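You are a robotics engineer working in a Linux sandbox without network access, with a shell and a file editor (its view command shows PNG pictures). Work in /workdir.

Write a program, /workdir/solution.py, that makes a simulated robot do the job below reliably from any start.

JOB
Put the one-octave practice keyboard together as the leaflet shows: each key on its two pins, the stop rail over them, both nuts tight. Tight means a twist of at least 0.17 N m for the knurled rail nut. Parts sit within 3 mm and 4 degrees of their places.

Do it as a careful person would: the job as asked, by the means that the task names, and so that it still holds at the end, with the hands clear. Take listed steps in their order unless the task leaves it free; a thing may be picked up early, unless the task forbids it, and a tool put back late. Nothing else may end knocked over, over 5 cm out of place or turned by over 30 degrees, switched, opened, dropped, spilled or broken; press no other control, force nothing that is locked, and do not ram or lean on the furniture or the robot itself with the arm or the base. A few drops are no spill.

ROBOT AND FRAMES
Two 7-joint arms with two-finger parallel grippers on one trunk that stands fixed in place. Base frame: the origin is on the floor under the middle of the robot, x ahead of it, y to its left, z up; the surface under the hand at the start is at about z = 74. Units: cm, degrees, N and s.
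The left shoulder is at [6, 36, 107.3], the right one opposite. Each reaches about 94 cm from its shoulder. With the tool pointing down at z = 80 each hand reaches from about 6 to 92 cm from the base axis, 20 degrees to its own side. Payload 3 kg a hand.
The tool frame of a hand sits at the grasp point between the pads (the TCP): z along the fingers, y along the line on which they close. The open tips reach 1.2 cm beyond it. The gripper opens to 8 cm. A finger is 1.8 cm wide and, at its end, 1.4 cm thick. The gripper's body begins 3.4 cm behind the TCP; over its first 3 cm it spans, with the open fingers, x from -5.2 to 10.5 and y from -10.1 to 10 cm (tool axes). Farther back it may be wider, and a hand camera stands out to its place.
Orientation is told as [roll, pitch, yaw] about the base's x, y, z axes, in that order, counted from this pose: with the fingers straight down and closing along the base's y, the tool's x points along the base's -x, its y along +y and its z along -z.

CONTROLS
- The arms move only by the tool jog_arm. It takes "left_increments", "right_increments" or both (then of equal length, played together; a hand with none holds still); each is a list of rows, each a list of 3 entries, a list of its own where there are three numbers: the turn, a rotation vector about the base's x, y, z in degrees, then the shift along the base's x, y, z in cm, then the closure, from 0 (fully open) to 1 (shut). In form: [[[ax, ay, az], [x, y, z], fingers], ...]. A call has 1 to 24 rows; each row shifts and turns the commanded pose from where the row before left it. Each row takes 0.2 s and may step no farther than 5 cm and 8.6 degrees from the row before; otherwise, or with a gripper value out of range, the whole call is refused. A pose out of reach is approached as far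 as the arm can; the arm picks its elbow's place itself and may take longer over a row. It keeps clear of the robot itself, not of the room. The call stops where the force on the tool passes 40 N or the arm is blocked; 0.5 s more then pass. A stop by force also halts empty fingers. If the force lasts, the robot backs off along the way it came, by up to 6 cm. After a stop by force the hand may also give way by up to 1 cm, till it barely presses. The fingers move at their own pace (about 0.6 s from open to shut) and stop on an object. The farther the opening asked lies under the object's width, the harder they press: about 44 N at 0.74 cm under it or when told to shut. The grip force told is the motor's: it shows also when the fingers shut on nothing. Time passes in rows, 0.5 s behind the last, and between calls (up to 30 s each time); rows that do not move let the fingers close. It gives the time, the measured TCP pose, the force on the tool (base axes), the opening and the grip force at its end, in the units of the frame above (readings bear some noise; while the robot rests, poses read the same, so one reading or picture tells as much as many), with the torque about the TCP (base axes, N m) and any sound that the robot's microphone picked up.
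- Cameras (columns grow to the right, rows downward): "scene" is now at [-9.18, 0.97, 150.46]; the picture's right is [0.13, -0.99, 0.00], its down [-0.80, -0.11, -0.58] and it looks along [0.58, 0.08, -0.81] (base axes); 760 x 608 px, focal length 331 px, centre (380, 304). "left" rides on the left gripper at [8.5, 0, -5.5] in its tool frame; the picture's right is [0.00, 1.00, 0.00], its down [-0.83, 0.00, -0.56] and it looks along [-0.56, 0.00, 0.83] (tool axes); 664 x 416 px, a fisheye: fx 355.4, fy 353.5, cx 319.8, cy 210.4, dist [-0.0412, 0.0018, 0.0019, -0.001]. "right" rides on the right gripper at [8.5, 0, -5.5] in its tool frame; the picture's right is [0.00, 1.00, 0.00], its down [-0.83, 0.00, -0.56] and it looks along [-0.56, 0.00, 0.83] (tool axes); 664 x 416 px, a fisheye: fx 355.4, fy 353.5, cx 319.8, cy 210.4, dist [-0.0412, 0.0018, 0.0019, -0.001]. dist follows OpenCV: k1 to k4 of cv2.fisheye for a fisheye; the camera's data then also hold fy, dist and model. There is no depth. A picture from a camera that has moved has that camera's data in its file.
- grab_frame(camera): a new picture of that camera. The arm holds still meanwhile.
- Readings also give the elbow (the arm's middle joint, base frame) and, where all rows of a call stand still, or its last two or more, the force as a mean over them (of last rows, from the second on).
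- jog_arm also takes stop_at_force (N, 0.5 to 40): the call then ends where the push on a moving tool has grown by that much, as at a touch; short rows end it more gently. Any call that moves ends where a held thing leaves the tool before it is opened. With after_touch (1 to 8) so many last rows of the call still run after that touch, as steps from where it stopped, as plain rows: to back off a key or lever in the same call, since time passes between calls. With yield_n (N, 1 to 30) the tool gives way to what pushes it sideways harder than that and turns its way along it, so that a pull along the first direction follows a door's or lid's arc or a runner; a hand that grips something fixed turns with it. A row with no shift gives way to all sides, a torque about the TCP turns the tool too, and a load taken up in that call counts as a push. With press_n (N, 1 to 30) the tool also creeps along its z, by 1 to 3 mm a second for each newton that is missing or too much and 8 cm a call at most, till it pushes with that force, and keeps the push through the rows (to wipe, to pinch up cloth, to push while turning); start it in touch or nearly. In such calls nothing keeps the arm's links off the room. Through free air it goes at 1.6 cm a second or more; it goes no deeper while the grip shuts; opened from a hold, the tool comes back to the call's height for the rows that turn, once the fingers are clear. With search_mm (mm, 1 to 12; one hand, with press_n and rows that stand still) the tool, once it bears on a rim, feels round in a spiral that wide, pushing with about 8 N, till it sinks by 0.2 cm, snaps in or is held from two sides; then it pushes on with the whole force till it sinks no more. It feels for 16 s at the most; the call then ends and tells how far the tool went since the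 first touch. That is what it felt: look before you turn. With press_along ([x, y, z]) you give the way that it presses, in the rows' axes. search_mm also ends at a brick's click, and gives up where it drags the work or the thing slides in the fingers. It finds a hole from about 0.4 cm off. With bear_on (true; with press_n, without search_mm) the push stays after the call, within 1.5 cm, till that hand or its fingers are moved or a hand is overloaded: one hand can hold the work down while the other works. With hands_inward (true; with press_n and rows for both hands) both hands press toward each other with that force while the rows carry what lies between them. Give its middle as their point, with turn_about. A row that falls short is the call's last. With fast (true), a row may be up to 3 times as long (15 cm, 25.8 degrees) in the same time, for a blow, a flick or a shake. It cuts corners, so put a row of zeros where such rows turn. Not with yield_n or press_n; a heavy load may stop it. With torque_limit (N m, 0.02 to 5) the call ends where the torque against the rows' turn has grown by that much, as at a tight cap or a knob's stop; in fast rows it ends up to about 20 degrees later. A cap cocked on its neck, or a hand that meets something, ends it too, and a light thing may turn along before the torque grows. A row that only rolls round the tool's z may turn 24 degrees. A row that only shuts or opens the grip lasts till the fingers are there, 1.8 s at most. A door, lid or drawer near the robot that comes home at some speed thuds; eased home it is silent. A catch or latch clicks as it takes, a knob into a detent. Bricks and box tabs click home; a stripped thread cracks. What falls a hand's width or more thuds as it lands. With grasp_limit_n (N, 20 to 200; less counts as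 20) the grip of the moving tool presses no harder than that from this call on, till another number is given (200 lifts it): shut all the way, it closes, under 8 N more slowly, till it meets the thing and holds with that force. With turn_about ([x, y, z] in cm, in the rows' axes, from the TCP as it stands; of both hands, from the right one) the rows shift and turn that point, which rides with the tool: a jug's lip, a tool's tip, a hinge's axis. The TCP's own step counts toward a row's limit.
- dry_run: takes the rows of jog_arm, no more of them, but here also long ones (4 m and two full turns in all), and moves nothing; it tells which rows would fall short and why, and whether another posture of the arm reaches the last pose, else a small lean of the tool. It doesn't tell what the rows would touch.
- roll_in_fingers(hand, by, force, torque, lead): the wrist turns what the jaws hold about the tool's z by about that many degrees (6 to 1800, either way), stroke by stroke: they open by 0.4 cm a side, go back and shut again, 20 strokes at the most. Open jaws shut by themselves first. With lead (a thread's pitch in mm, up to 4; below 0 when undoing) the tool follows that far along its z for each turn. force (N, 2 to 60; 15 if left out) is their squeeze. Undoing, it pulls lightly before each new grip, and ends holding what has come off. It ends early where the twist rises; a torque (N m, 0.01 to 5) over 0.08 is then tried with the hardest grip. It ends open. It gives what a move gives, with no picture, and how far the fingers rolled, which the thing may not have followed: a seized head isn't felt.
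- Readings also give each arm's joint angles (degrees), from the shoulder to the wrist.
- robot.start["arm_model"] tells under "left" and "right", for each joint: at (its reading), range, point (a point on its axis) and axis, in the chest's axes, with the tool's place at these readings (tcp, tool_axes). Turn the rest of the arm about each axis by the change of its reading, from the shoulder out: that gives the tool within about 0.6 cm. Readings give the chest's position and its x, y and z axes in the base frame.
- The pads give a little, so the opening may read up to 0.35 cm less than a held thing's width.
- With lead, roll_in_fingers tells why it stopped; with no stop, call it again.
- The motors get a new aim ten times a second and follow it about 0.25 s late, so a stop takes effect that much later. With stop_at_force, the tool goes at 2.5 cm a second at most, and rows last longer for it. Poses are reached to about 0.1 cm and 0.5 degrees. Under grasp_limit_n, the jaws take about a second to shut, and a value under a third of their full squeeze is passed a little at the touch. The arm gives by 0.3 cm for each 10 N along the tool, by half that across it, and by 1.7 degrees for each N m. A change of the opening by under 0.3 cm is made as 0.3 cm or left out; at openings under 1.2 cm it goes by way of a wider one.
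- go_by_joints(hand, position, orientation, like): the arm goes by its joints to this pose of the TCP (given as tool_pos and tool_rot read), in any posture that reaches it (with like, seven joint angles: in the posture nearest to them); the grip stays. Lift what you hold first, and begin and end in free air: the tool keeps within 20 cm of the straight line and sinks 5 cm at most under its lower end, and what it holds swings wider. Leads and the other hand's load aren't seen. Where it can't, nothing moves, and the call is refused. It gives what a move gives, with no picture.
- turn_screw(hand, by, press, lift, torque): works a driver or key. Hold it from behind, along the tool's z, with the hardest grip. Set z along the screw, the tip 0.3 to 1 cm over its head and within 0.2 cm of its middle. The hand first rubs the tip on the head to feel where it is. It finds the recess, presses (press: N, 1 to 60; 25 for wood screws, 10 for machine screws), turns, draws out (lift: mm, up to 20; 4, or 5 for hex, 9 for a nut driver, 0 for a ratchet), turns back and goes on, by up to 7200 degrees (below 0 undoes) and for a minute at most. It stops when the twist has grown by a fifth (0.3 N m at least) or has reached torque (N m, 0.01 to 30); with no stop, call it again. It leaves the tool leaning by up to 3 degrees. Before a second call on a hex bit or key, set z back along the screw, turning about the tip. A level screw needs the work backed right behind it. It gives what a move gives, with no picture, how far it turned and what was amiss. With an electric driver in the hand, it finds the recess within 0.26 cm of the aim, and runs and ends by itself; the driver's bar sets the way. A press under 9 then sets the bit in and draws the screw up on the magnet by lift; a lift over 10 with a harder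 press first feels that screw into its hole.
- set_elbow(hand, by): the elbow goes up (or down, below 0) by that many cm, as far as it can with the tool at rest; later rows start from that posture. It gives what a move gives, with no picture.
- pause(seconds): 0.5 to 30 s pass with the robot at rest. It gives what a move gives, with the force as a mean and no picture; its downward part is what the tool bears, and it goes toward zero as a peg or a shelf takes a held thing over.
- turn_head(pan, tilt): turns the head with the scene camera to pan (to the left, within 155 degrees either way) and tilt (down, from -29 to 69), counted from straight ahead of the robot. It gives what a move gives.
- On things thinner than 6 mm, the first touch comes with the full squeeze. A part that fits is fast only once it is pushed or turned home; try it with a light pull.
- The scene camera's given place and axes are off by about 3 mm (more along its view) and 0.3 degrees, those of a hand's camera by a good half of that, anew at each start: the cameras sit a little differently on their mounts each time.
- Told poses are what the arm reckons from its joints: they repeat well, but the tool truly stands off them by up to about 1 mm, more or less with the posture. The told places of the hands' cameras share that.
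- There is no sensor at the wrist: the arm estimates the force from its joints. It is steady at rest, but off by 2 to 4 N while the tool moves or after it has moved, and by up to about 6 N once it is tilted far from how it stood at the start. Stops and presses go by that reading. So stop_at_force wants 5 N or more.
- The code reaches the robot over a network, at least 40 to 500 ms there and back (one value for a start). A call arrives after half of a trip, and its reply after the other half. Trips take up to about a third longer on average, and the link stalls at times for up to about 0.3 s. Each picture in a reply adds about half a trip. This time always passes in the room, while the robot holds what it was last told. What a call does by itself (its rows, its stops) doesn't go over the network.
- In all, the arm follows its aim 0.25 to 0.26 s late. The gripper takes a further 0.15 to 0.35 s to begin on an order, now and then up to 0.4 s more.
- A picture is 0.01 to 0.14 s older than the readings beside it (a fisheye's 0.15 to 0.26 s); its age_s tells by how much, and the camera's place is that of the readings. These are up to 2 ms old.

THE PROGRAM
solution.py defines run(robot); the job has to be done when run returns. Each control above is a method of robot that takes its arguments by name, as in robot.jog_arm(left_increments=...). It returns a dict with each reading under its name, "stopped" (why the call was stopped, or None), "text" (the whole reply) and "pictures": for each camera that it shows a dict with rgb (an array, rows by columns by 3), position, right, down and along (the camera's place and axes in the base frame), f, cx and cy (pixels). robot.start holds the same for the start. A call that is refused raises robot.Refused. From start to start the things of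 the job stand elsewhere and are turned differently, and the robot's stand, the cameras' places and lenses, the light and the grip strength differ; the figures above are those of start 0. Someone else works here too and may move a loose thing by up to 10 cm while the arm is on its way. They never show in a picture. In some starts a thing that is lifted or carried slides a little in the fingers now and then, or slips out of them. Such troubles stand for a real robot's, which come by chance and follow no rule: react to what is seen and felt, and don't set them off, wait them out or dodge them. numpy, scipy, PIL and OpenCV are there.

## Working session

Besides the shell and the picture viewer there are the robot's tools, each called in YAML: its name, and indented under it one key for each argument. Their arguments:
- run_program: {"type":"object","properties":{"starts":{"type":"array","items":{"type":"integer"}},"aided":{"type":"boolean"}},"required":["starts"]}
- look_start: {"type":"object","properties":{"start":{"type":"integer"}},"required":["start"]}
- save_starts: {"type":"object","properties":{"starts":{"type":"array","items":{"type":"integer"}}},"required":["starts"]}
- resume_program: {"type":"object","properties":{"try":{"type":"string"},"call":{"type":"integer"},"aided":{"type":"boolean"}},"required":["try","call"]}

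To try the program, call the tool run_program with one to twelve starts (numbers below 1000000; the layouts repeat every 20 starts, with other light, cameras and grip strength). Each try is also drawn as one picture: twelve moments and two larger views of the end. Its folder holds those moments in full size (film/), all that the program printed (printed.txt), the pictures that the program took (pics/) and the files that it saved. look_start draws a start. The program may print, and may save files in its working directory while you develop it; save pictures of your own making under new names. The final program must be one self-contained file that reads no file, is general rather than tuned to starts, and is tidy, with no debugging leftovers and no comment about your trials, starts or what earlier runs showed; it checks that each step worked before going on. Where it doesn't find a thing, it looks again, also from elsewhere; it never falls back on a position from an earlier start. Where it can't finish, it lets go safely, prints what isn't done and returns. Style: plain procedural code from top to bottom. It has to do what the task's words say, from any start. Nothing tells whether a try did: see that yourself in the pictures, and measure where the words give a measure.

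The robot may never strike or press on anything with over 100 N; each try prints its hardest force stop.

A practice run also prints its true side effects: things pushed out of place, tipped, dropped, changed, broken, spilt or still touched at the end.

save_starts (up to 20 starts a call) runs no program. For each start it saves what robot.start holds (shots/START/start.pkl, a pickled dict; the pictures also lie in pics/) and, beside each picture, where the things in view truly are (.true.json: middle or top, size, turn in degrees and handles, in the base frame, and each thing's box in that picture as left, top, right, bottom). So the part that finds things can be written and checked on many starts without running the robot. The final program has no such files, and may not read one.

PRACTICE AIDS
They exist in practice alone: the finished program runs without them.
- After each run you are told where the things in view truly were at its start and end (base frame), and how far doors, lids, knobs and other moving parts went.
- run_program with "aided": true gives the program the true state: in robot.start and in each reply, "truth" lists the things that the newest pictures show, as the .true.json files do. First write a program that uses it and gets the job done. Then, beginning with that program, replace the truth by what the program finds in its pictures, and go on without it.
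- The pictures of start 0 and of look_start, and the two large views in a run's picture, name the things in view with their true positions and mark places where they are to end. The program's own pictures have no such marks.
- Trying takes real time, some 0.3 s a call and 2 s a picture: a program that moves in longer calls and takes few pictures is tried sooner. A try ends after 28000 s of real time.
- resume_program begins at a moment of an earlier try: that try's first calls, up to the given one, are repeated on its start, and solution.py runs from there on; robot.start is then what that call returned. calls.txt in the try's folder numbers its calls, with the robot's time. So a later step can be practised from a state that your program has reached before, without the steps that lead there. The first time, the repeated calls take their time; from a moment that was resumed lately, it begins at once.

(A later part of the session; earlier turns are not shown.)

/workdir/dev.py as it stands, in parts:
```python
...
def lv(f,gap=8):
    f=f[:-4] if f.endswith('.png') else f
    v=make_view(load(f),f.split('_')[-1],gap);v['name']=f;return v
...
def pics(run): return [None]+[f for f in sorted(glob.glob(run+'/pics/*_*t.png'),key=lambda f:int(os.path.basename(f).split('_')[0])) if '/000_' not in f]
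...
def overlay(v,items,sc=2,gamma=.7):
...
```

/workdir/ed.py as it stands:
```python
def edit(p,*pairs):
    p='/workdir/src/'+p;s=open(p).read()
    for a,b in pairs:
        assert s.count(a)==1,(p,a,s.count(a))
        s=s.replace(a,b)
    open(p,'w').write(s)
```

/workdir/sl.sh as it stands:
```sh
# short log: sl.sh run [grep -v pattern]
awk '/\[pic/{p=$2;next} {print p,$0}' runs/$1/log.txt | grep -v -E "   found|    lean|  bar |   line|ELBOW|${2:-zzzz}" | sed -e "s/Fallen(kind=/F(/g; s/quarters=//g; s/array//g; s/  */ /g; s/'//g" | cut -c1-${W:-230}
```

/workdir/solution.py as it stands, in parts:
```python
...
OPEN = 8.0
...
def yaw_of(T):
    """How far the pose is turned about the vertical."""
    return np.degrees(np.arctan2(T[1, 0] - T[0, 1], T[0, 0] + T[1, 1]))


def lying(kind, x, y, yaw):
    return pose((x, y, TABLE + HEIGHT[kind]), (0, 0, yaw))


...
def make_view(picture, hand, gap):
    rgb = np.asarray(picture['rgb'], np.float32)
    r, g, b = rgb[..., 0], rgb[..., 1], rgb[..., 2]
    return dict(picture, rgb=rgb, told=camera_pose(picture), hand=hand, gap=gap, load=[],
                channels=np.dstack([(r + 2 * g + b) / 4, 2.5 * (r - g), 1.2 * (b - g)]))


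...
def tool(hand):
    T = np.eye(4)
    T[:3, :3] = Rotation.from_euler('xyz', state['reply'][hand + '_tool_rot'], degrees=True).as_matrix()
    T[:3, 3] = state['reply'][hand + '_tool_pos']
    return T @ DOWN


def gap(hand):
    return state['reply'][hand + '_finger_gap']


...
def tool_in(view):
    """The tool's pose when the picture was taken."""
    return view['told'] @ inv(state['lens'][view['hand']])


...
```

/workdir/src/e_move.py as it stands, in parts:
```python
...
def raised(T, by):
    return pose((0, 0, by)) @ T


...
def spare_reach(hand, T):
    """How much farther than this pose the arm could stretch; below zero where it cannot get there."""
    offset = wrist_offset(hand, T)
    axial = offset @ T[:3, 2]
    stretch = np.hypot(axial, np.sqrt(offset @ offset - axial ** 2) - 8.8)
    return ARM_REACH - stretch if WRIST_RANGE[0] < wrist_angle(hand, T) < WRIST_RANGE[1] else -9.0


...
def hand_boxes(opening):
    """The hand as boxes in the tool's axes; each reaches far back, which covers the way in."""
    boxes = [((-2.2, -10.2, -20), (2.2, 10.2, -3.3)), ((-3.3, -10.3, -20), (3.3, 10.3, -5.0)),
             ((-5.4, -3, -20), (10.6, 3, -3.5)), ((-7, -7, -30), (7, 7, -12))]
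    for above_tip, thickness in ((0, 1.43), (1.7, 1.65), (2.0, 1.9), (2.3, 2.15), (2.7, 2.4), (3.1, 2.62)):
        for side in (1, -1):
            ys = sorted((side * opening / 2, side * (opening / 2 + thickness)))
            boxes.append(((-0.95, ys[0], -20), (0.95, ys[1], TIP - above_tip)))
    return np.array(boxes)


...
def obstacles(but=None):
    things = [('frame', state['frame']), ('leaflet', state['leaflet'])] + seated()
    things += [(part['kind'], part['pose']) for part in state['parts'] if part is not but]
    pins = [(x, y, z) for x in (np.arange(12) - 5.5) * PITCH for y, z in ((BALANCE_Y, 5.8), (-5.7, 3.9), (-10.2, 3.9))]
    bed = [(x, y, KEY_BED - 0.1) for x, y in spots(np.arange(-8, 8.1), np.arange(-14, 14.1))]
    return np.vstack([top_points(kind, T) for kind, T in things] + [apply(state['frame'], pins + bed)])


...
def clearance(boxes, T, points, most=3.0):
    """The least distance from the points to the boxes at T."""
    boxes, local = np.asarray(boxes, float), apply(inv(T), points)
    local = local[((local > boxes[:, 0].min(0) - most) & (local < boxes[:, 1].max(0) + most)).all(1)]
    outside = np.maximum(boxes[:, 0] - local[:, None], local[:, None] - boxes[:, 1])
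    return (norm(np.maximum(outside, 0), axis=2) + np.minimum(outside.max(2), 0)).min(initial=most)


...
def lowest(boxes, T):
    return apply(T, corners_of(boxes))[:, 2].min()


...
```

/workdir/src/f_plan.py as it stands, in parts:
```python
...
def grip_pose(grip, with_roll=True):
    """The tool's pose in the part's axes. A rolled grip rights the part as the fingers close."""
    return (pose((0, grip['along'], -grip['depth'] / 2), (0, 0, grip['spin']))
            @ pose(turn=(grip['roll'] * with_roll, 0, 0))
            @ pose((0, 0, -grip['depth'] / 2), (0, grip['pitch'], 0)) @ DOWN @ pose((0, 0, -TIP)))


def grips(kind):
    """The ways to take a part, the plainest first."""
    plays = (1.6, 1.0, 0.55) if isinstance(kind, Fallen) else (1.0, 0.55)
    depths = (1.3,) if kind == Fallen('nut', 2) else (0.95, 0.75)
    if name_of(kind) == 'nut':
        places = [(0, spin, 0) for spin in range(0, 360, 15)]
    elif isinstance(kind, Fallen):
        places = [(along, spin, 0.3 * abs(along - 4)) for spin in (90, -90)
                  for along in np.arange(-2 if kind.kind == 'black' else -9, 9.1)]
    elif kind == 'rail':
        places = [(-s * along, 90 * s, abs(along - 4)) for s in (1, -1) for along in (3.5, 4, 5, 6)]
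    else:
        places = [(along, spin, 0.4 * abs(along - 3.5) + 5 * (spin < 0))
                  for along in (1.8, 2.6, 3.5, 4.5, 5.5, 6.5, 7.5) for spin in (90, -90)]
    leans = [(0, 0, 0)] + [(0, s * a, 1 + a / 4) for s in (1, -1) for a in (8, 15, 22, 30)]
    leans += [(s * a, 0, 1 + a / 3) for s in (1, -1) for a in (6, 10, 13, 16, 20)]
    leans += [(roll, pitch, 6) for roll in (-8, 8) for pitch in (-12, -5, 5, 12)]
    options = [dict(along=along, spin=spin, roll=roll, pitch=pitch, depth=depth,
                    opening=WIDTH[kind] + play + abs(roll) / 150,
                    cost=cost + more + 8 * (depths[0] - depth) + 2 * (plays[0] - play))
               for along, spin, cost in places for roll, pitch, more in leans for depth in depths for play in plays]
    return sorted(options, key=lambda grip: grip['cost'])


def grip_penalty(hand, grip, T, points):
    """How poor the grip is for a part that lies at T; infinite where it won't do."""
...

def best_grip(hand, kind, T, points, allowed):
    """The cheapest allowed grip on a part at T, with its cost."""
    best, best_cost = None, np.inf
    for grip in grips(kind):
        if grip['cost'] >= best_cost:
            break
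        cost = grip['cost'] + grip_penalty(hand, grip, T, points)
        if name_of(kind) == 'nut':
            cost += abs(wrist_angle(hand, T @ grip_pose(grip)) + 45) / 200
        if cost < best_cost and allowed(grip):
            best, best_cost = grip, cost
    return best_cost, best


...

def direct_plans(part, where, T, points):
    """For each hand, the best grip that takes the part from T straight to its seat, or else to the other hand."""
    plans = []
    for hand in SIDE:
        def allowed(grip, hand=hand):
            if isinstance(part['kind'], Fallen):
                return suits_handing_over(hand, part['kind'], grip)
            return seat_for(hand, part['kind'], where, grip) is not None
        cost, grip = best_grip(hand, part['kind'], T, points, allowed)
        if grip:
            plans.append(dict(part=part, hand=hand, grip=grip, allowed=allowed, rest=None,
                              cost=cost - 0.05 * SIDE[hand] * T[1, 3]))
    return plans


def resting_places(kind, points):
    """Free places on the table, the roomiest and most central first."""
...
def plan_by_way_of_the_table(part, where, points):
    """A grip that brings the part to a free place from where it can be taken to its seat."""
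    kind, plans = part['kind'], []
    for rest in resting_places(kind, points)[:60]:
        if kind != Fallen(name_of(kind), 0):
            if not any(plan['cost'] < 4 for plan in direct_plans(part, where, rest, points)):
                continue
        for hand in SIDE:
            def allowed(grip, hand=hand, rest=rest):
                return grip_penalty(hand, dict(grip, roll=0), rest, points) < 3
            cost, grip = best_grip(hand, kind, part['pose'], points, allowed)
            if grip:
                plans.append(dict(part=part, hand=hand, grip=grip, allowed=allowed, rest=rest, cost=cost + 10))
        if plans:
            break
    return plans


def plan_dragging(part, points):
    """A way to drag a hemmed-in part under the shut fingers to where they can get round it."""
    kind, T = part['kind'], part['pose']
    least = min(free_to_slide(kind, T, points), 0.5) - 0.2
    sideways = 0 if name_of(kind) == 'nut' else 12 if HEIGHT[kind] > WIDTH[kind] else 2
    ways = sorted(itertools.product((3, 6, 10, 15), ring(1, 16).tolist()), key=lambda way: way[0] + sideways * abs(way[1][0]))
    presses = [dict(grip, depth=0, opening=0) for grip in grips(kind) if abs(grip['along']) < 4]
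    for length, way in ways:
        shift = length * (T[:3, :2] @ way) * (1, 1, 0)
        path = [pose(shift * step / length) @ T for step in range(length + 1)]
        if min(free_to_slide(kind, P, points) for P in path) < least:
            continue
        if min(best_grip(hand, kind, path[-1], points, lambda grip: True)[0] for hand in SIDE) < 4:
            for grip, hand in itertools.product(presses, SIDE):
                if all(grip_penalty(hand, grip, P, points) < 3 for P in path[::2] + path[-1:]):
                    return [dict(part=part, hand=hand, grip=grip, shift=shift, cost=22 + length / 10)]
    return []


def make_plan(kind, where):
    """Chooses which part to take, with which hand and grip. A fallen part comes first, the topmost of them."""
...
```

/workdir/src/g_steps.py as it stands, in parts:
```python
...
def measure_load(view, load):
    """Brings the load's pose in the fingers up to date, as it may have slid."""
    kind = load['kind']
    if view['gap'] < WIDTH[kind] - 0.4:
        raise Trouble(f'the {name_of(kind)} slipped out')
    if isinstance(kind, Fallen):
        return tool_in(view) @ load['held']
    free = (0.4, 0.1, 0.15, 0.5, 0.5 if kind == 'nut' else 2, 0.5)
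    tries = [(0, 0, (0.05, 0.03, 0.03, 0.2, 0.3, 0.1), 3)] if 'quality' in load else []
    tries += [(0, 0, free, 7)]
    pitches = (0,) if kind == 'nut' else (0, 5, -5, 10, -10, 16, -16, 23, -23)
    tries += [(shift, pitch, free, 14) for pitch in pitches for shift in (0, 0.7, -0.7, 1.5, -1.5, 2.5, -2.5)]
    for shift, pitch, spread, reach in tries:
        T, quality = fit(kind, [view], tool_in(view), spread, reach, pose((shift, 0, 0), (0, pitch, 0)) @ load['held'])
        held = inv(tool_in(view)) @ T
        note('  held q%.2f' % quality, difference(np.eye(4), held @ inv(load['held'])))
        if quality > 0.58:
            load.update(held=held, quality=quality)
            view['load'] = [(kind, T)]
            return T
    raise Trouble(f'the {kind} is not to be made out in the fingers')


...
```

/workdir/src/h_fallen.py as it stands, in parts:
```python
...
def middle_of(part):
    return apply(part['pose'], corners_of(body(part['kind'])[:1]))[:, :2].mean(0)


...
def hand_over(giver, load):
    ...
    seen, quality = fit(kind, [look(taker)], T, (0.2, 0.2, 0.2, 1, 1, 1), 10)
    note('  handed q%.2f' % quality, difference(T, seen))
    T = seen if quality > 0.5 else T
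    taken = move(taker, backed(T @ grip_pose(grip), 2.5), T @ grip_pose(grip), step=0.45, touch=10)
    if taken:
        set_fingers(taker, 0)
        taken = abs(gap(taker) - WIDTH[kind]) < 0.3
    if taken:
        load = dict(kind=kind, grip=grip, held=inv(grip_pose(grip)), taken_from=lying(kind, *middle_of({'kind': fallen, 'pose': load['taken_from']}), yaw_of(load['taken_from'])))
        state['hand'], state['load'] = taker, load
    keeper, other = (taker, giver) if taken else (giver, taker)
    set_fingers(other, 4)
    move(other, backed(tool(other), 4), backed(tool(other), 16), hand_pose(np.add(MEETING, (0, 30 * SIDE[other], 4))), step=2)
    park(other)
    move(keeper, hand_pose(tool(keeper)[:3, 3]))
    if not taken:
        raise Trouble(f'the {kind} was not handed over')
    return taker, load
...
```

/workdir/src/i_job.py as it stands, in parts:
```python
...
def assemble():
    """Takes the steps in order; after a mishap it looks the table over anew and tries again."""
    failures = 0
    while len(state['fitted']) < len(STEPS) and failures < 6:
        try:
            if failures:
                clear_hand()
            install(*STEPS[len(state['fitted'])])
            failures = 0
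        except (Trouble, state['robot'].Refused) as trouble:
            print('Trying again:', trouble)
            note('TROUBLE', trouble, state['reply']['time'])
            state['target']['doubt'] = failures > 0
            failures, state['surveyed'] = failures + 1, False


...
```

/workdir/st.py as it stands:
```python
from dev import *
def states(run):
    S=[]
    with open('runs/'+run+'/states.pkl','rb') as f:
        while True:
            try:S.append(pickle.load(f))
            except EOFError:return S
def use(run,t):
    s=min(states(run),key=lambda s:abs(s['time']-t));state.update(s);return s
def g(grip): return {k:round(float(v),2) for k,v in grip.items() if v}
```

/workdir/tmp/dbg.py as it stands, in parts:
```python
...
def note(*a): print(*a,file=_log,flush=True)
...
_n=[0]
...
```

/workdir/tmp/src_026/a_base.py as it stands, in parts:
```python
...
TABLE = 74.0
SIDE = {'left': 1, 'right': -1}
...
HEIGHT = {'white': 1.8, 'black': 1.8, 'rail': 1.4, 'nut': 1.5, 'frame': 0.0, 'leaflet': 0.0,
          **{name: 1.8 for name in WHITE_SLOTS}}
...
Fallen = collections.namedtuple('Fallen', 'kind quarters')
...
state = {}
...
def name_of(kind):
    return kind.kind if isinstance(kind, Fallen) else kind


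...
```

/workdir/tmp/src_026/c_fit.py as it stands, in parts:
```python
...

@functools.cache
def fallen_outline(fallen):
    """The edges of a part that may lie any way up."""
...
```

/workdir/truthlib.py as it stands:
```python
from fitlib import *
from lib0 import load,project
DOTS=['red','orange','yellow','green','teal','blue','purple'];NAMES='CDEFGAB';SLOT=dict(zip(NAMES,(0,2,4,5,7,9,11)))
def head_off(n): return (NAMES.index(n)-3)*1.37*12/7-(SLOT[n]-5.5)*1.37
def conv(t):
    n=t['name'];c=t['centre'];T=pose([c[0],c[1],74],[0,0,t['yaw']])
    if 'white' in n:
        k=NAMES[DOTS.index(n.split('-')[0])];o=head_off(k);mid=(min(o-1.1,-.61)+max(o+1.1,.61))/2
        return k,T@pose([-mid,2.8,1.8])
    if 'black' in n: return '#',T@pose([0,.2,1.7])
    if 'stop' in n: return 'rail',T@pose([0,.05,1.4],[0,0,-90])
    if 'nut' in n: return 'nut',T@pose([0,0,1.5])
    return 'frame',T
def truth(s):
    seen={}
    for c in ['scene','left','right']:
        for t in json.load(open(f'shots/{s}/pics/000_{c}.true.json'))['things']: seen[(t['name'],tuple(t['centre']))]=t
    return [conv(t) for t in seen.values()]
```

```bash
cd /workdir && kill -- -$(cat /tmp/bash_jobs.1000/7c178e6ca694/pid); cat /tmp/bash_jobs.1000/7c178e6ca694/stdout; python - <<'E'
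from ed import edit
edit('f_plan.py',
("""def best_grip(hand, kind, T, points, allowed):
    \"\"\"The cheapest allowed grip on a part at T, with its cost.\"\"\"
    best, best_cost = None, np.inf
""","""def best_grip(hand, kind, T, points, allowed, limit=np.inf):
    \"\"\"The cheapest allowed grip on a part at T, with its cost.\"\"\"
    best, best_cost = None, limit
"""),
("""def grips(kind):""","""@functools.cache
def grips(kind):"""),
("""def direct_plans(part, where, T, points):""","""def direct_plans(part, where, T, points, limit=np.inf):"""),
("cost, grip = best_grip(hand, part['kind'], T, points, allowed)","cost, grip = best_grip(hand, part['kind'], T, points, allowed, limit)"),
("""        if kind != Fallen(name_of(kind), 0):
            if not any(plan['cost'] < 4 for plan in direct_plans(part, where, rest, points)):
                continue
        for hand in SIDE:
""","""        if kind != Fallen(name_of(kind), 0) and not direct_plans(part, where, rest, points, 4):
            continue
        for hand in hands:
"""),
("""    kind, plans = part['kind'], []
    for rest in resting_places(kind, points)[:60]:
""","""    kind, plans = part['kind'], []
    hands = [hand for hand in SIDE if best_grip(hand, kind, part['pose'], points, lambda grip: True)[1]]
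    for rest in resting_places(kind, points)[:60] if hands else []:
"""),
("""    presses = [dict(grip, depth=0, opening=0) for grip in grips(kind) if abs(grip['along']) < 4]
""","""    presses = {(hand, grip['along'], grip['spin'], grip['roll'], grip['pitch']): dict(grip, depth=0, opening=0)
               for grip in grips(kind) for hand in SIDE if abs(grip['along']) < 4}
    presses = [(hand, grip) for (hand, *_), grip in presses.items() if grip_penalty(hand, grip, T, points) < 3]
"""),
("""        if min(best_grip(hand, kind, path[-1], points, lambda grip: True)[0] for hand in SIDE) < 4:
            for grip, hand in itertools.product(presses, SIDE):
                if all(grip_penalty(hand, grip, P, points) < 3 for P in path[::2] + path[-1:]):
""","""        if any(best_grip(hand, kind, path[-1], points, lambda grip: True, 5)[1] for hand in SIDE):
            for hand, grip in presses:
                if all(grip_penalty(hand, grip, P, points) < 3 for P in path[::-2]):
"""))
E
cat > t18.py <<'E'
from st import *
def show(p): print('   ',p['part']['kind'],p['hand'],g(p['grip']),'cost %.1f'%p['cost'],'rest',None if p.get('rest') is None else p['rest'][:2,3],'shift',p.get('shift'),flush=True)
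for run,t,k,w in (('026_start44',872,'nut',1),('026_start44',928.5,'nut',1),('026_start36',883,'black',10),('026_start36',661,'black',10),('026_start45',441,'black',8),('026_start47',150,'E',4)):
    use(run,t);t0=time.time()
    try: show(make_plan(k,w))
    except Trouble as e: print(e)
    print(run,t,'%.1fs'%(time.time()-t0),flush=True)
E
timeout 400 python t18.py
```

```text
no way to take the nut
026_start44 872 16.4s
    nut left {'spin': 15.0, 'roll': -10.0, 'cost': 6.83} cost 22.6 rest None shift [ 2.3   5.54 -0.  ]
026_start44 928.5 20.7s
    Fallen(kind='black', quarters=1) right {'along': 3.0, 'spin': 90.0, 'roll': 10.0, 'cost': 8.33} cost 22.6 rest None shift [2.03 5.65 0.  ]
026_start36 883 19.9s
    Fallen(kind='black', quarters=2) left {'along': 3.0, 'spin': 90.0, 'roll': 20.0, 'cost': 11.67} cost 22.6 rest None shift [ 5.97  0.28 -0.  ]
026_start36 661 87.8s
    black right {'along': 1.8, 'spin': 90.0, 'roll': 10.0, 'depth': 0.95, 'opening': 1.84, 'cost': 5.91} cost 5.3 rest None shift None
026_start45 441 1.2s
    E left {'along': 3.5, 'spin': 90.0, 'roll': -20.0, 'depth': 0.75, 'opening': 1.9, 'cost': 10.17} cost 11.6 rest None shift None
026_start47 150 2.2s
```

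```bash
cd /workdir && python - <<'E'
from st import *
use('026_start44',872);part=state['parts'][0];P=obstacles(part);T=part['pose']
for dep,op in ((0,0),(0.75,3.15)):
  for hand in SIDE:
    L=[]
    for spin in range(0,360,15):
        for roll in (-30,-20,-13,-8,0,8,13,20,30):
            for pitch in (-30,-22,-15,-8,-4,0,4,8,15,22,30):
                grip=dict(along=0,spin=spin,roll=roll,pitch=pitch,depth=dep,opening=op);at=T@grip_pose(grip)
                r=min(spare_reach(hand,at),spare_reach(hand,raised(at,9)))
                if r>-1.2:
                    c=clearance(hand_boxes(op),at,P);L.append((round(min(c,r),2),spin,roll,pitch,round(c,2),round(r,2),round(lowest(hand_boxes(op),at)-TABLE,2)))
    print(hand,dep,[tuple(map(float,l)) for l in sorted(L)[::-1][:5]])
E
```

```text
left 0 [(0.37, 165.0, 8.0, 4.0, 0.48, 0.37, 1.24), (0.36, 165.0, 13.0, 4.0, 0.36, 0.44, 1.11), (0.35, 150.0, 13.0, 8.0, 0.35, 0.58, 1.05), (0.33, 180.0, 0.0, 8.0, 0.33, 1.29, 1.37), (0.32, 150.0, 8.0, 8.0, 0.32, 0.96, 1.17)]
right 0 [(-0.53, 300.0, 30.0, 30.0, -0.46, -0.53, -1.18), (-0.53, 120.0, -30.0, -30.0, -0.46, -0.53, -1.18), (-0.55, 315.0, 30.0, 15.0, -0.53, -0.55, -0.33), (-0.55, 135.0, -30.0, -15.0, -0.53, -0.55, -0.33), (-0.62, 330.0, 30.0, 4.0, -0.62, -0.42, 0.16)]
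left 0.75 [(-0.03, 165.0, 0.0, 4.0, -0.03, 0.02, 0.68), (-0.03, 150.0, 0.0, 4.0, -0.03, 0.01, 0.68), (-0.07, 180.0, 0.0, 4.0, -0.04, -0.07, 0.68), (-0.08, 165.0, 30.0, 4.0, -0.08, 0.06, -0.76), (-0.09, 195.0, 8.0, 0.0, -0.09, 0.2, 0.34)]
right 0.75 [(-0.88, 315.0, 30.0, 15.0, -0.87, -0.88, -1.03), (-0.88, 300.0, 30.0, 30.0, -0.71, -0.88, -1.88), (-0.88, 135.0, -30.0, -15.0, -0.87, -0.88, -1.03), (-0.88, 120.0, -30.0, -30.0, -0.71, -0.88, -1.88), (-1.02, 60.0, 8.0, -30.0, -0.83, -1.02, -0.88)]
```

```bash
cd /workdir && python - <<'E'
from dev import *
# the other hand as seen in hand-over pictures, with the box model drawn
ims=[]
for run,n in (('026_start38',70),('026_start38',224)):
    v=lv(pics('runs/'+run)[n]);ims.append(overlay(v,[],1.0))
im=cv2.imread('start0/pics/000_scene.png');print(im.shape)
a=cv2.resize(im[60:268,160:492],None,fx=2,fy=2,interpolation=cv2.INTER_CUBIC);b=cv2.resize(im[60:268,400:732],None,fx=2,fy=2,interpolation=cv2.INTER_CUBIC)
cv2.imwrite('tmp/m.png',np.vstack([np.hstack(ims),np.hstack([a,b])]))
E
ls runs/026_start44/film | head -20
```

```text
(608, 760, 3)
00_0s.png
01_40s.png
02_95s.png
03_145s.png
04_231s.png
05_322s.png
06_499s.png
07_706s.png
08_911s.png
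09_1069s.png
10_1320s.png
11_1554s.png
```

View /workdir/tmp/m.png

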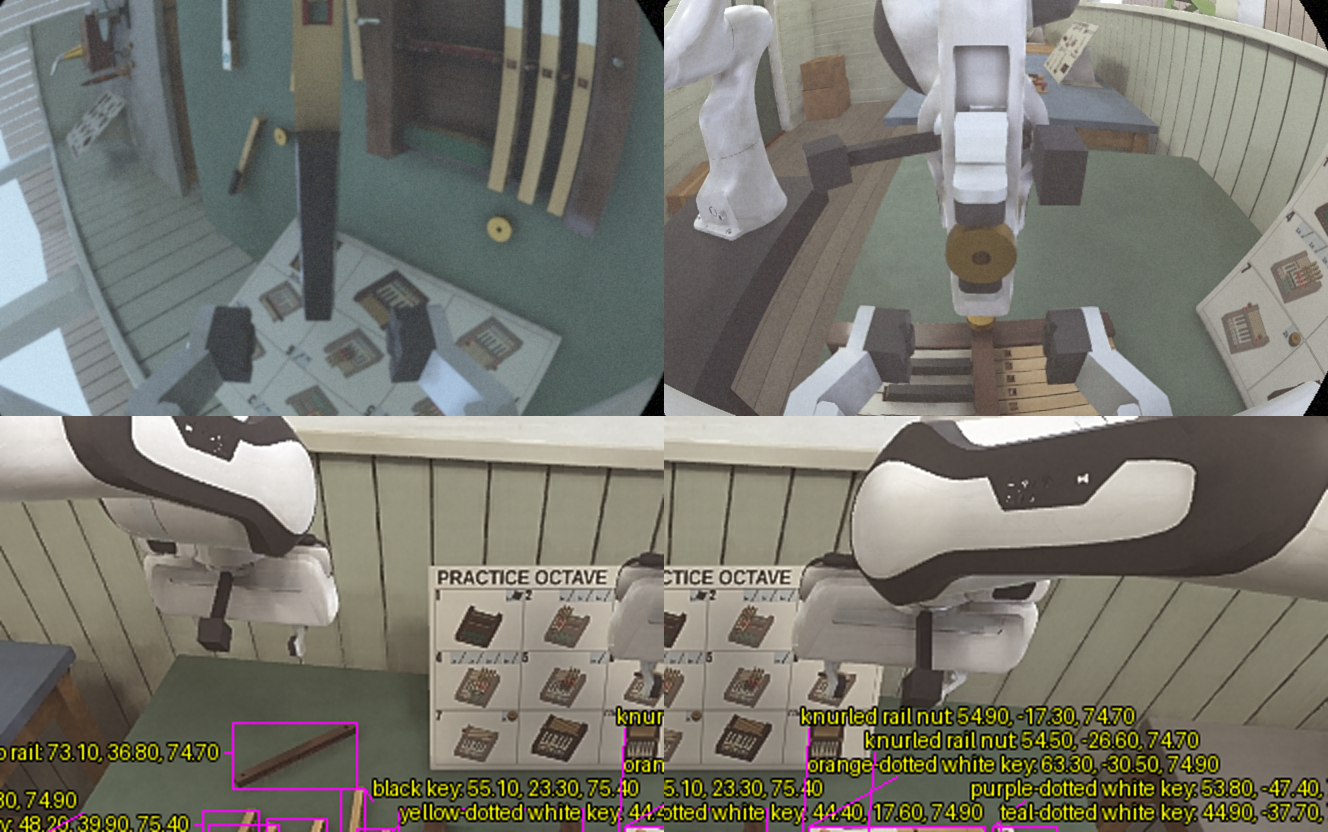

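```bash
cd /workdir && python - <<'E'
from ed import edit
edit('e_move.py',("((-5.4, -3, -20), (10.6, 3, -3.5))","((-5.4, -2.3, -20), (10.6, 2.3, -3.5))"))
edit('f_plan.py',("if grip_penalty(hand, grip, T, points) < 3]","if grip_penalty(hand, grip, T, points) < 6]"),
("if all(grip_penalty(hand, grip, P, points) < 3 for P in path[::-2]):","if all(grip_penalty(hand, grip, P, points) < 6 for P in path[::-2]):"),
("shift=shift, cost=22 + length / 10)]","shift=shift, cost=22 if on_table else 60)]"),
("""    least = min(free_to_slide""","""    on_table = T[2, 3] < TABLE + HEIGHT[kind] + 1.2
    least = min(free_to_slide"""),
("Drags a","Drags a") if False else ("A way to drag a hemmed-in part","A way to drag a hemmed-in part"))
E
python mkres.py 026_start36 883.5
```

```text
call ['532', '883.5', 's', 'jog_arm']
```

resume_program:
  try: "026_start36"
  call: 532

```text
start 36: the program ran to its end; ended at 1953 s after 397 calls; force stops 0; side effects: none; picture: runs/027_start36/film.png
truly, at the start (base frame, cm): keyboard frame middle [39.5, -2.3, 78.0], turned -84.0 degrees; yellow-dotted white key middle [38.6, 13.7, 74.9], turned -92.0 degrees; black key middle [41.9, 19.5, 75.4], turned -86.0 degrees; blue-dotted white key middle [40.0, 27.1, 74.9], turned -81.0 degrees; red-dotted white key middle [62.7, 12.0, 74.9], turned -177.0 degrees; black key middle [39.5, 34.0, 75.4], turned -87.0 degrees; green-dotted white key middle [39.5, 39.4, 74.9], turned -90.0 degrees; black key middle [42.0, -18.2, 75.4], turned -89.0 degrees; purple-dotted white key middle [39.7, -23.8, 74.9], turned -85.0 degrees; black key middle [42.1, -28.4, 75.4], turned -90.0 degrees; orange-dotted white key middle [41.8, -32.8, 74.9], turned -88.0 degrees; black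 key middle [53.4, -40.5, 75.4], turned 92.0 degrees; teal-dotted white key middle [47.9, -48.9, 74.9], turned 81.0 degrees; key stop rail middle [63.6, 45.1, 74.7], turned 170.0 degrees; knurled rail nut middle [60.4, -23.2, 74.7], turned 43.0 degrees; knurled rail nut middle [59.8, -15.7, 74.7], turned 37.0 degrees
truly, at the end (base frame, cm): keyboard frame middle [39.3, -2.3, 78.0], turned -84.0 degrees; yellow-dotted white key middle [39.4, 0.1, 78.2], turned -83.0 degrees; black key middle [42.7, -5.3, 78.7], turned -84.0 degrees; blue-dotted white key middle [40.3, -6.9, 78.2], turned -83.0 degrees; red-dotted white key middle [38.9, 4.8, 78.2], turned -83.0 degrees; black key middle [41.9, 1.4, 78.7], turned -84.0 degrees; green-dotted white key middle [39.7, -2.1, 78.2], turned -83.0 degrees; black key middle [43.0, -8.0, 78.7], turned -84.0 degrees; purple-dotted white key middle [40.5, -9.3, 78.2], turned -84.0 degrees; black key middle [42.4, -2.7, 78.7], turned -84.0 degrees; orange-dotted white key middle [39.2, 2.4, 78.2], turned -84.0 degrees; black key middle [41.6, 4.2, 78.7], turned -84.0 degrees; teal-dotted white key middle [40.0, -4.6, 78.2], turned -84.0 degrees; key stop rail middle [40.3, -2.3, 80.0], turned 97.0 degrees; knurled rail nut middle [39.2, 7.7, 81.4], turned -146.0 degrees; knurled rail nut middle [41.4, -12.0, 81.4], turned -123.0 degrees
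Trying again: the black is not to be made out in the fingers
Trying again: the right arm was stopped: stopped in row 5 (right hand): the held thing left the tool; the commanded pose is now the measured one
```

```bash
cd /workdir; W=190 bash sl.sh 027_start36 'held q0\.[0-4]|along \[|frame q|seat q| gap|survey|roll None|nut q|frame wide| at |lies| in ' | sed -e 's/stopped in row/row/; s/; the commanded.*//' | grep -v " grip " | head -50
```

```text
 F(black, 1) 10 right {along: 3.0, spin: 90.0, roll: 6.0, cost: 7.0} False [2.03 5.65 0. ] 884.7
1] close F(black, 1) q0.91 [ 0.06 -0.01 -0.03 -0.09 0.01 0.07]
1] dragged [2.03 5.65 0. ] [-0. -0.06 -0.14 0.09 0.11 -0.05] [0.3, -3.2, 6.1] None
26] lie F(black, 1) [56.79 5.92 75.19] 1 [0.06 0. 1. ]
26] STOCK [(rail, ([63., 45.])), (nut, ([ 60., -16.])), (nut, ([ 60., -23.])), (F(black, 1), ([57., 6.]))] 1024.4
26] F(black, 1) 10 left {along: 8.0, spin: -90.0, depth: 0.75, opening: 3.4, cost: 2.8} True None 1024.4
27] close F(black, 1) q0.89 [ 0.03 0.05 -0.01 0.04 1.66 0.19]
28] close F(black, 1) q1.00 [ 0.02 0.05 -0. 0.02 1.27 0.11]
45] lie F(black, 1) [47.98 17.98 75.19] -84 [0.04 0. 1. ]
45] STOCK [(rail, ([63., 45.])), (nut, ([ 60., -16.])), (nut, ([ 60., -23.])), (F(black, 1), ([48., 18.]))] 1131.0
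45] F(black, 1) 10 left {along: 7.0, spin: 90.0, depth: 0.75, opening: 3.4, cost: 2.5} False None 1131.0
46] close F(black, 1) q1.00 [-0.02 -0.02 0.02 0.02 0.18 0.27]
47] close F(black, 1) q1.00 [ 0.01 -0.04 -0. -0.03 0.37 0.08]
49] handed q1.00 [ 0.09 -0.08 0.11 0.71 0.07 0.17]
58] STOCK [(black, ([51., 21.])), (rail, ([63., 45.])), (nut, ([ 60., -16.])), (nut, ([ 60., -23.]))] 1239.3
58] black 10 left {along: 3.5, spin: 90.0, depth: 0.95, opening: 2.22} False None 1239.3
59] close black q1.00 [-0.05 0.07 -0. -0.01 0. 0.12]
60] close black q1.00 [-0.02 -0.03 -0.01 -0.01 -0. -0.01]
61] held q1.00 [ 0. -0.03 0. 0.12 0.41 -0.04]
62] held q0.87 [ 0. 0. -0. -0.01 0.05 -0.02]
63] held q1.00 [-0. 0. 0. 0. -0. -0.]
64] held q1.00 [-0.01 -0. -0.01 0.02 -0.11 -0. ]
65] rail 0 left {along: 4.0, spin: -90.0, depth: 0.95, opening: 2.78} False None 1284.1
66] close rail q0.97 [ 0.02 -0.03 -0.02 0.02 0. -0.01]
67] close rail q1.00 [ 0.03 0. -0.01 -0. 0. -0.01]
68] held q1.00 [-0.02 -0.03 0.05 0.01 0.06 0.15]
69] held q1.00 [-0.01 0. -0. 0. -0.02 -0.02]
70] held q1.00 [ 0. -0. 0. 0. -0. 0.03]
71] held q0.89 [-0.01 0. -0. 0. 0.04 -0. ]
72] held q1.00 [ 0.02 0. -0. 0. -0.07 -0.01]
72] down [-0.14 0. 0.78 -0. 0. 0.51]
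73] nut -1 right {spin: 60.0, depth: 0.95, opening: 3.6} False None 1319.4
90] lie F(nut, 2) [ 63.65 -24.31 75.5 ] 0 [0. 0. 1.]
90] STOCK [(nut, ([ 60., -16.])), (F(nut, 2), ([ 64., -24.]))] 1386.9
90] F(nut, 2) -1 right {spin: 30.0, depth: 1.3, opening: 4.2} False None 1386.9
91] close F(nut, 2) q0.68 [ 0.03 0.02 0.04 0.02 -0.46 0. ]
92] close F(nut, 2) q0.52 [-0.1 0.01 -0.03 0. -1.46 0. ]
94] handed q0.92 [-0.03 -0.02 0. 0.18 0.18 -0. ]
95] held q1.00 [-0.09 -0.05 -0.11 -0.23 -0.09 0. ]
110] lie F(nut, 0) [53.91 26.9 75.5 ] 0 [-0. -0. 1.]
110] STOCK [(nut, ([ 60., -16.])), (nut, ([54., 27.]))] 1504.8
110] nut -1 left {spin: 300.0, depth: 0.95, opening: 3.6} False None 1504.8
113] held q1.00 [ 0.02 -0.04 -0.01 0.15 -0.07 -0. ]
114] held q1.00 [-0. -0. 0. 0.02 0.01 -0. ]
115] held q1.00 [-0. -0. 0. 0.02 0. -0. ]
116] held q1.00 [ 0.02 -0. 0.01 0. -0.05 0. ]
122] nut 1 right {spin: 90.0, depth: 0.95, opening: 3.6} False None 1720.2
125] held q0.92 [-0.22 -0.02 0.11 -0. 0.17 -0. ]
126] held q1.00 [-0.01 -0.01 -0. 0.01 0.06 0. ]
127] held q1.00 [-0. -0. 0. 0. 0.05 0. ]
```

```bash
cd /workdir && python - <<'E'
from ed import edit
edit('g_steps.py',("""    if isinstance(kind, Fallen):
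        return tool_in(view) @ load['held']
""","""    if isinstance(kind, Fallen) or load.get('handed'):
        return tool_in(view) @ load['held']
"""))
edit('h_fallen.py',("""        load = dict(kind=kind, grip=grip, held=inv(grip_pose(grip)), taken_from=lying(kind, *middle_of({'kind': fallen, 'pose': load['taken_from']}), yaw_of(load['taken_from'])))
""","""        load = dict(kind=kind, grip=grip, held=inv(grip_pose(grip)), handed=True,
                    taken_from=lying(kind, *load['taken_from'][:2, 3], yaw_of(load['taken_from'])))
"""))
edit('i_job.py',("failures < 6","failures < 10"))
E
cat > tmp/stress.py <<'E'

_call=call
_S={'load':None,'rng':None,'drops':0}
def call(control,**a):
    if _S['rng'] is None: _S['rng']=np.random.default_rng(int(abs(state['reply']['left_tool_pos'][0]*100+state['reply']['right_tool_pos'][1]*1e4))+SEED)
    load=state.get('load');key=state['hand']+'_increments'
    if control=='jog_arm' and load and key in a and 'stop_at_force' not in a and state['opening'][state['hand']]==0:
        if _S['load'] is not load:
            p=P_DROP.get(name_of(load['kind']),P_DROP['key'])*(0.3 if isinstance(load['kind'],Fallen) or load.get('handed') else 1)
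            _S['load']=load;_S['left']=int(_S['rng'].integers(4,32)) if _S['rng'].random()<p and _S['drops']<MAX_DROPS else 9999
        rows=a[key]
        if _S['left']<len(rows):
            k=_S['left'];_S['left']=9999;_S['drops']+=1;o=1-(gap(state['hand'])+1.2)/OPEN
            rows=rows[:k]+[[r[0],r[1],o] for r in rows[k:k+2]]
            _call('jog_arm',**{key:rows[-24:]})
            _call('jog_arm',**{key:[[[0,0,0],[0,0,0],o]]*3})
            r=_call('jog_arm',**{key:[[[0,0,0],[0,0,0],1]]*5})
            note('DROP',load['kind'],(tool(state['hand'])@load['held'])[:3,3],'gap',gap(state['hand']))
            r['stopped']='test drop';return r
        _S['left']-=len(rows)
    return _call(control,**a)
_truth={}
_look2=look
def look(hand):
    r=state['robot'].grab_frame(camera=hand);v=make_view(r['pictures'][hand],hand,gap(hand));_n[0]+=1;v['n']=_n[0];note('  [pic %d]'%_n[0])
    _truth['t']=r.get('truth');return v
_bl=best_lie
def best_lie(views,centre,names):
    t=_truth.get('t') or []
    for e in (t if isinstance(t,list) else sum((x for x in t.values() if isinstance(x,list)),[])):
        if isinstance(e,dict) and e.get('tilt',0) and abs(e['tilt'])>5: note('  TRUE',{k:v for k,v in e.items() if k not in('box','size','handles')})
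    return _bl(views,centre,names)
E
cat > tmp/s1.py <<'E'

SEED=1;MAX_DROPS=7;P_DROP={'key':0.3,'rail':0.7,'nut':0.6}
E
python mk.py tmp/dbg.py tmp/s1.py tmp/stress.py; python -c "import ast;ast.parse(open('solution.py').read())"; head -c 700 shots/0/pics/000_left.true.json 2>/dev/null || ls shots/0 shots/0/pics
```

```text
{"time_s": 0.0, "things": [{"name": "keyboard frame", "centre": [45.4, 0.9, 78.0], "size": [22.8, 28.2, 8.1], "yaw": -89.0, "tilt": 0, "foot_top_z": [74.0, 82.1], "box": [-61, -154, 223, 160]}, {"name": "yellow-dotted white key", "centre": [44.4, 17.6, 74.9], "size": [2.2, 26.0, 1.8], "yaw": -85.0, "tilt": 0, "foot_top_z": [74.0, 75.8], "box": [86, -144, 249, 103]}, {"name": "black key", "centre": [55.1, 23.3, 75.4], "size": [1.2, 20.8, 2.9], "yaw": -84.0, "tilt": 0, "foot_top_z": [74.0, 76.9], "box": [195, -37, 273, 155]}, {"name": "blue-dotted white key", "centre": [45.2, 28.9, 74.9], "size": [2.2, 26.0, 1.8], "yaw": -89.0, "tilt": 0, "foot_top_z": [74.0, 75.8], "box": [252, -143, 309, 90]
```

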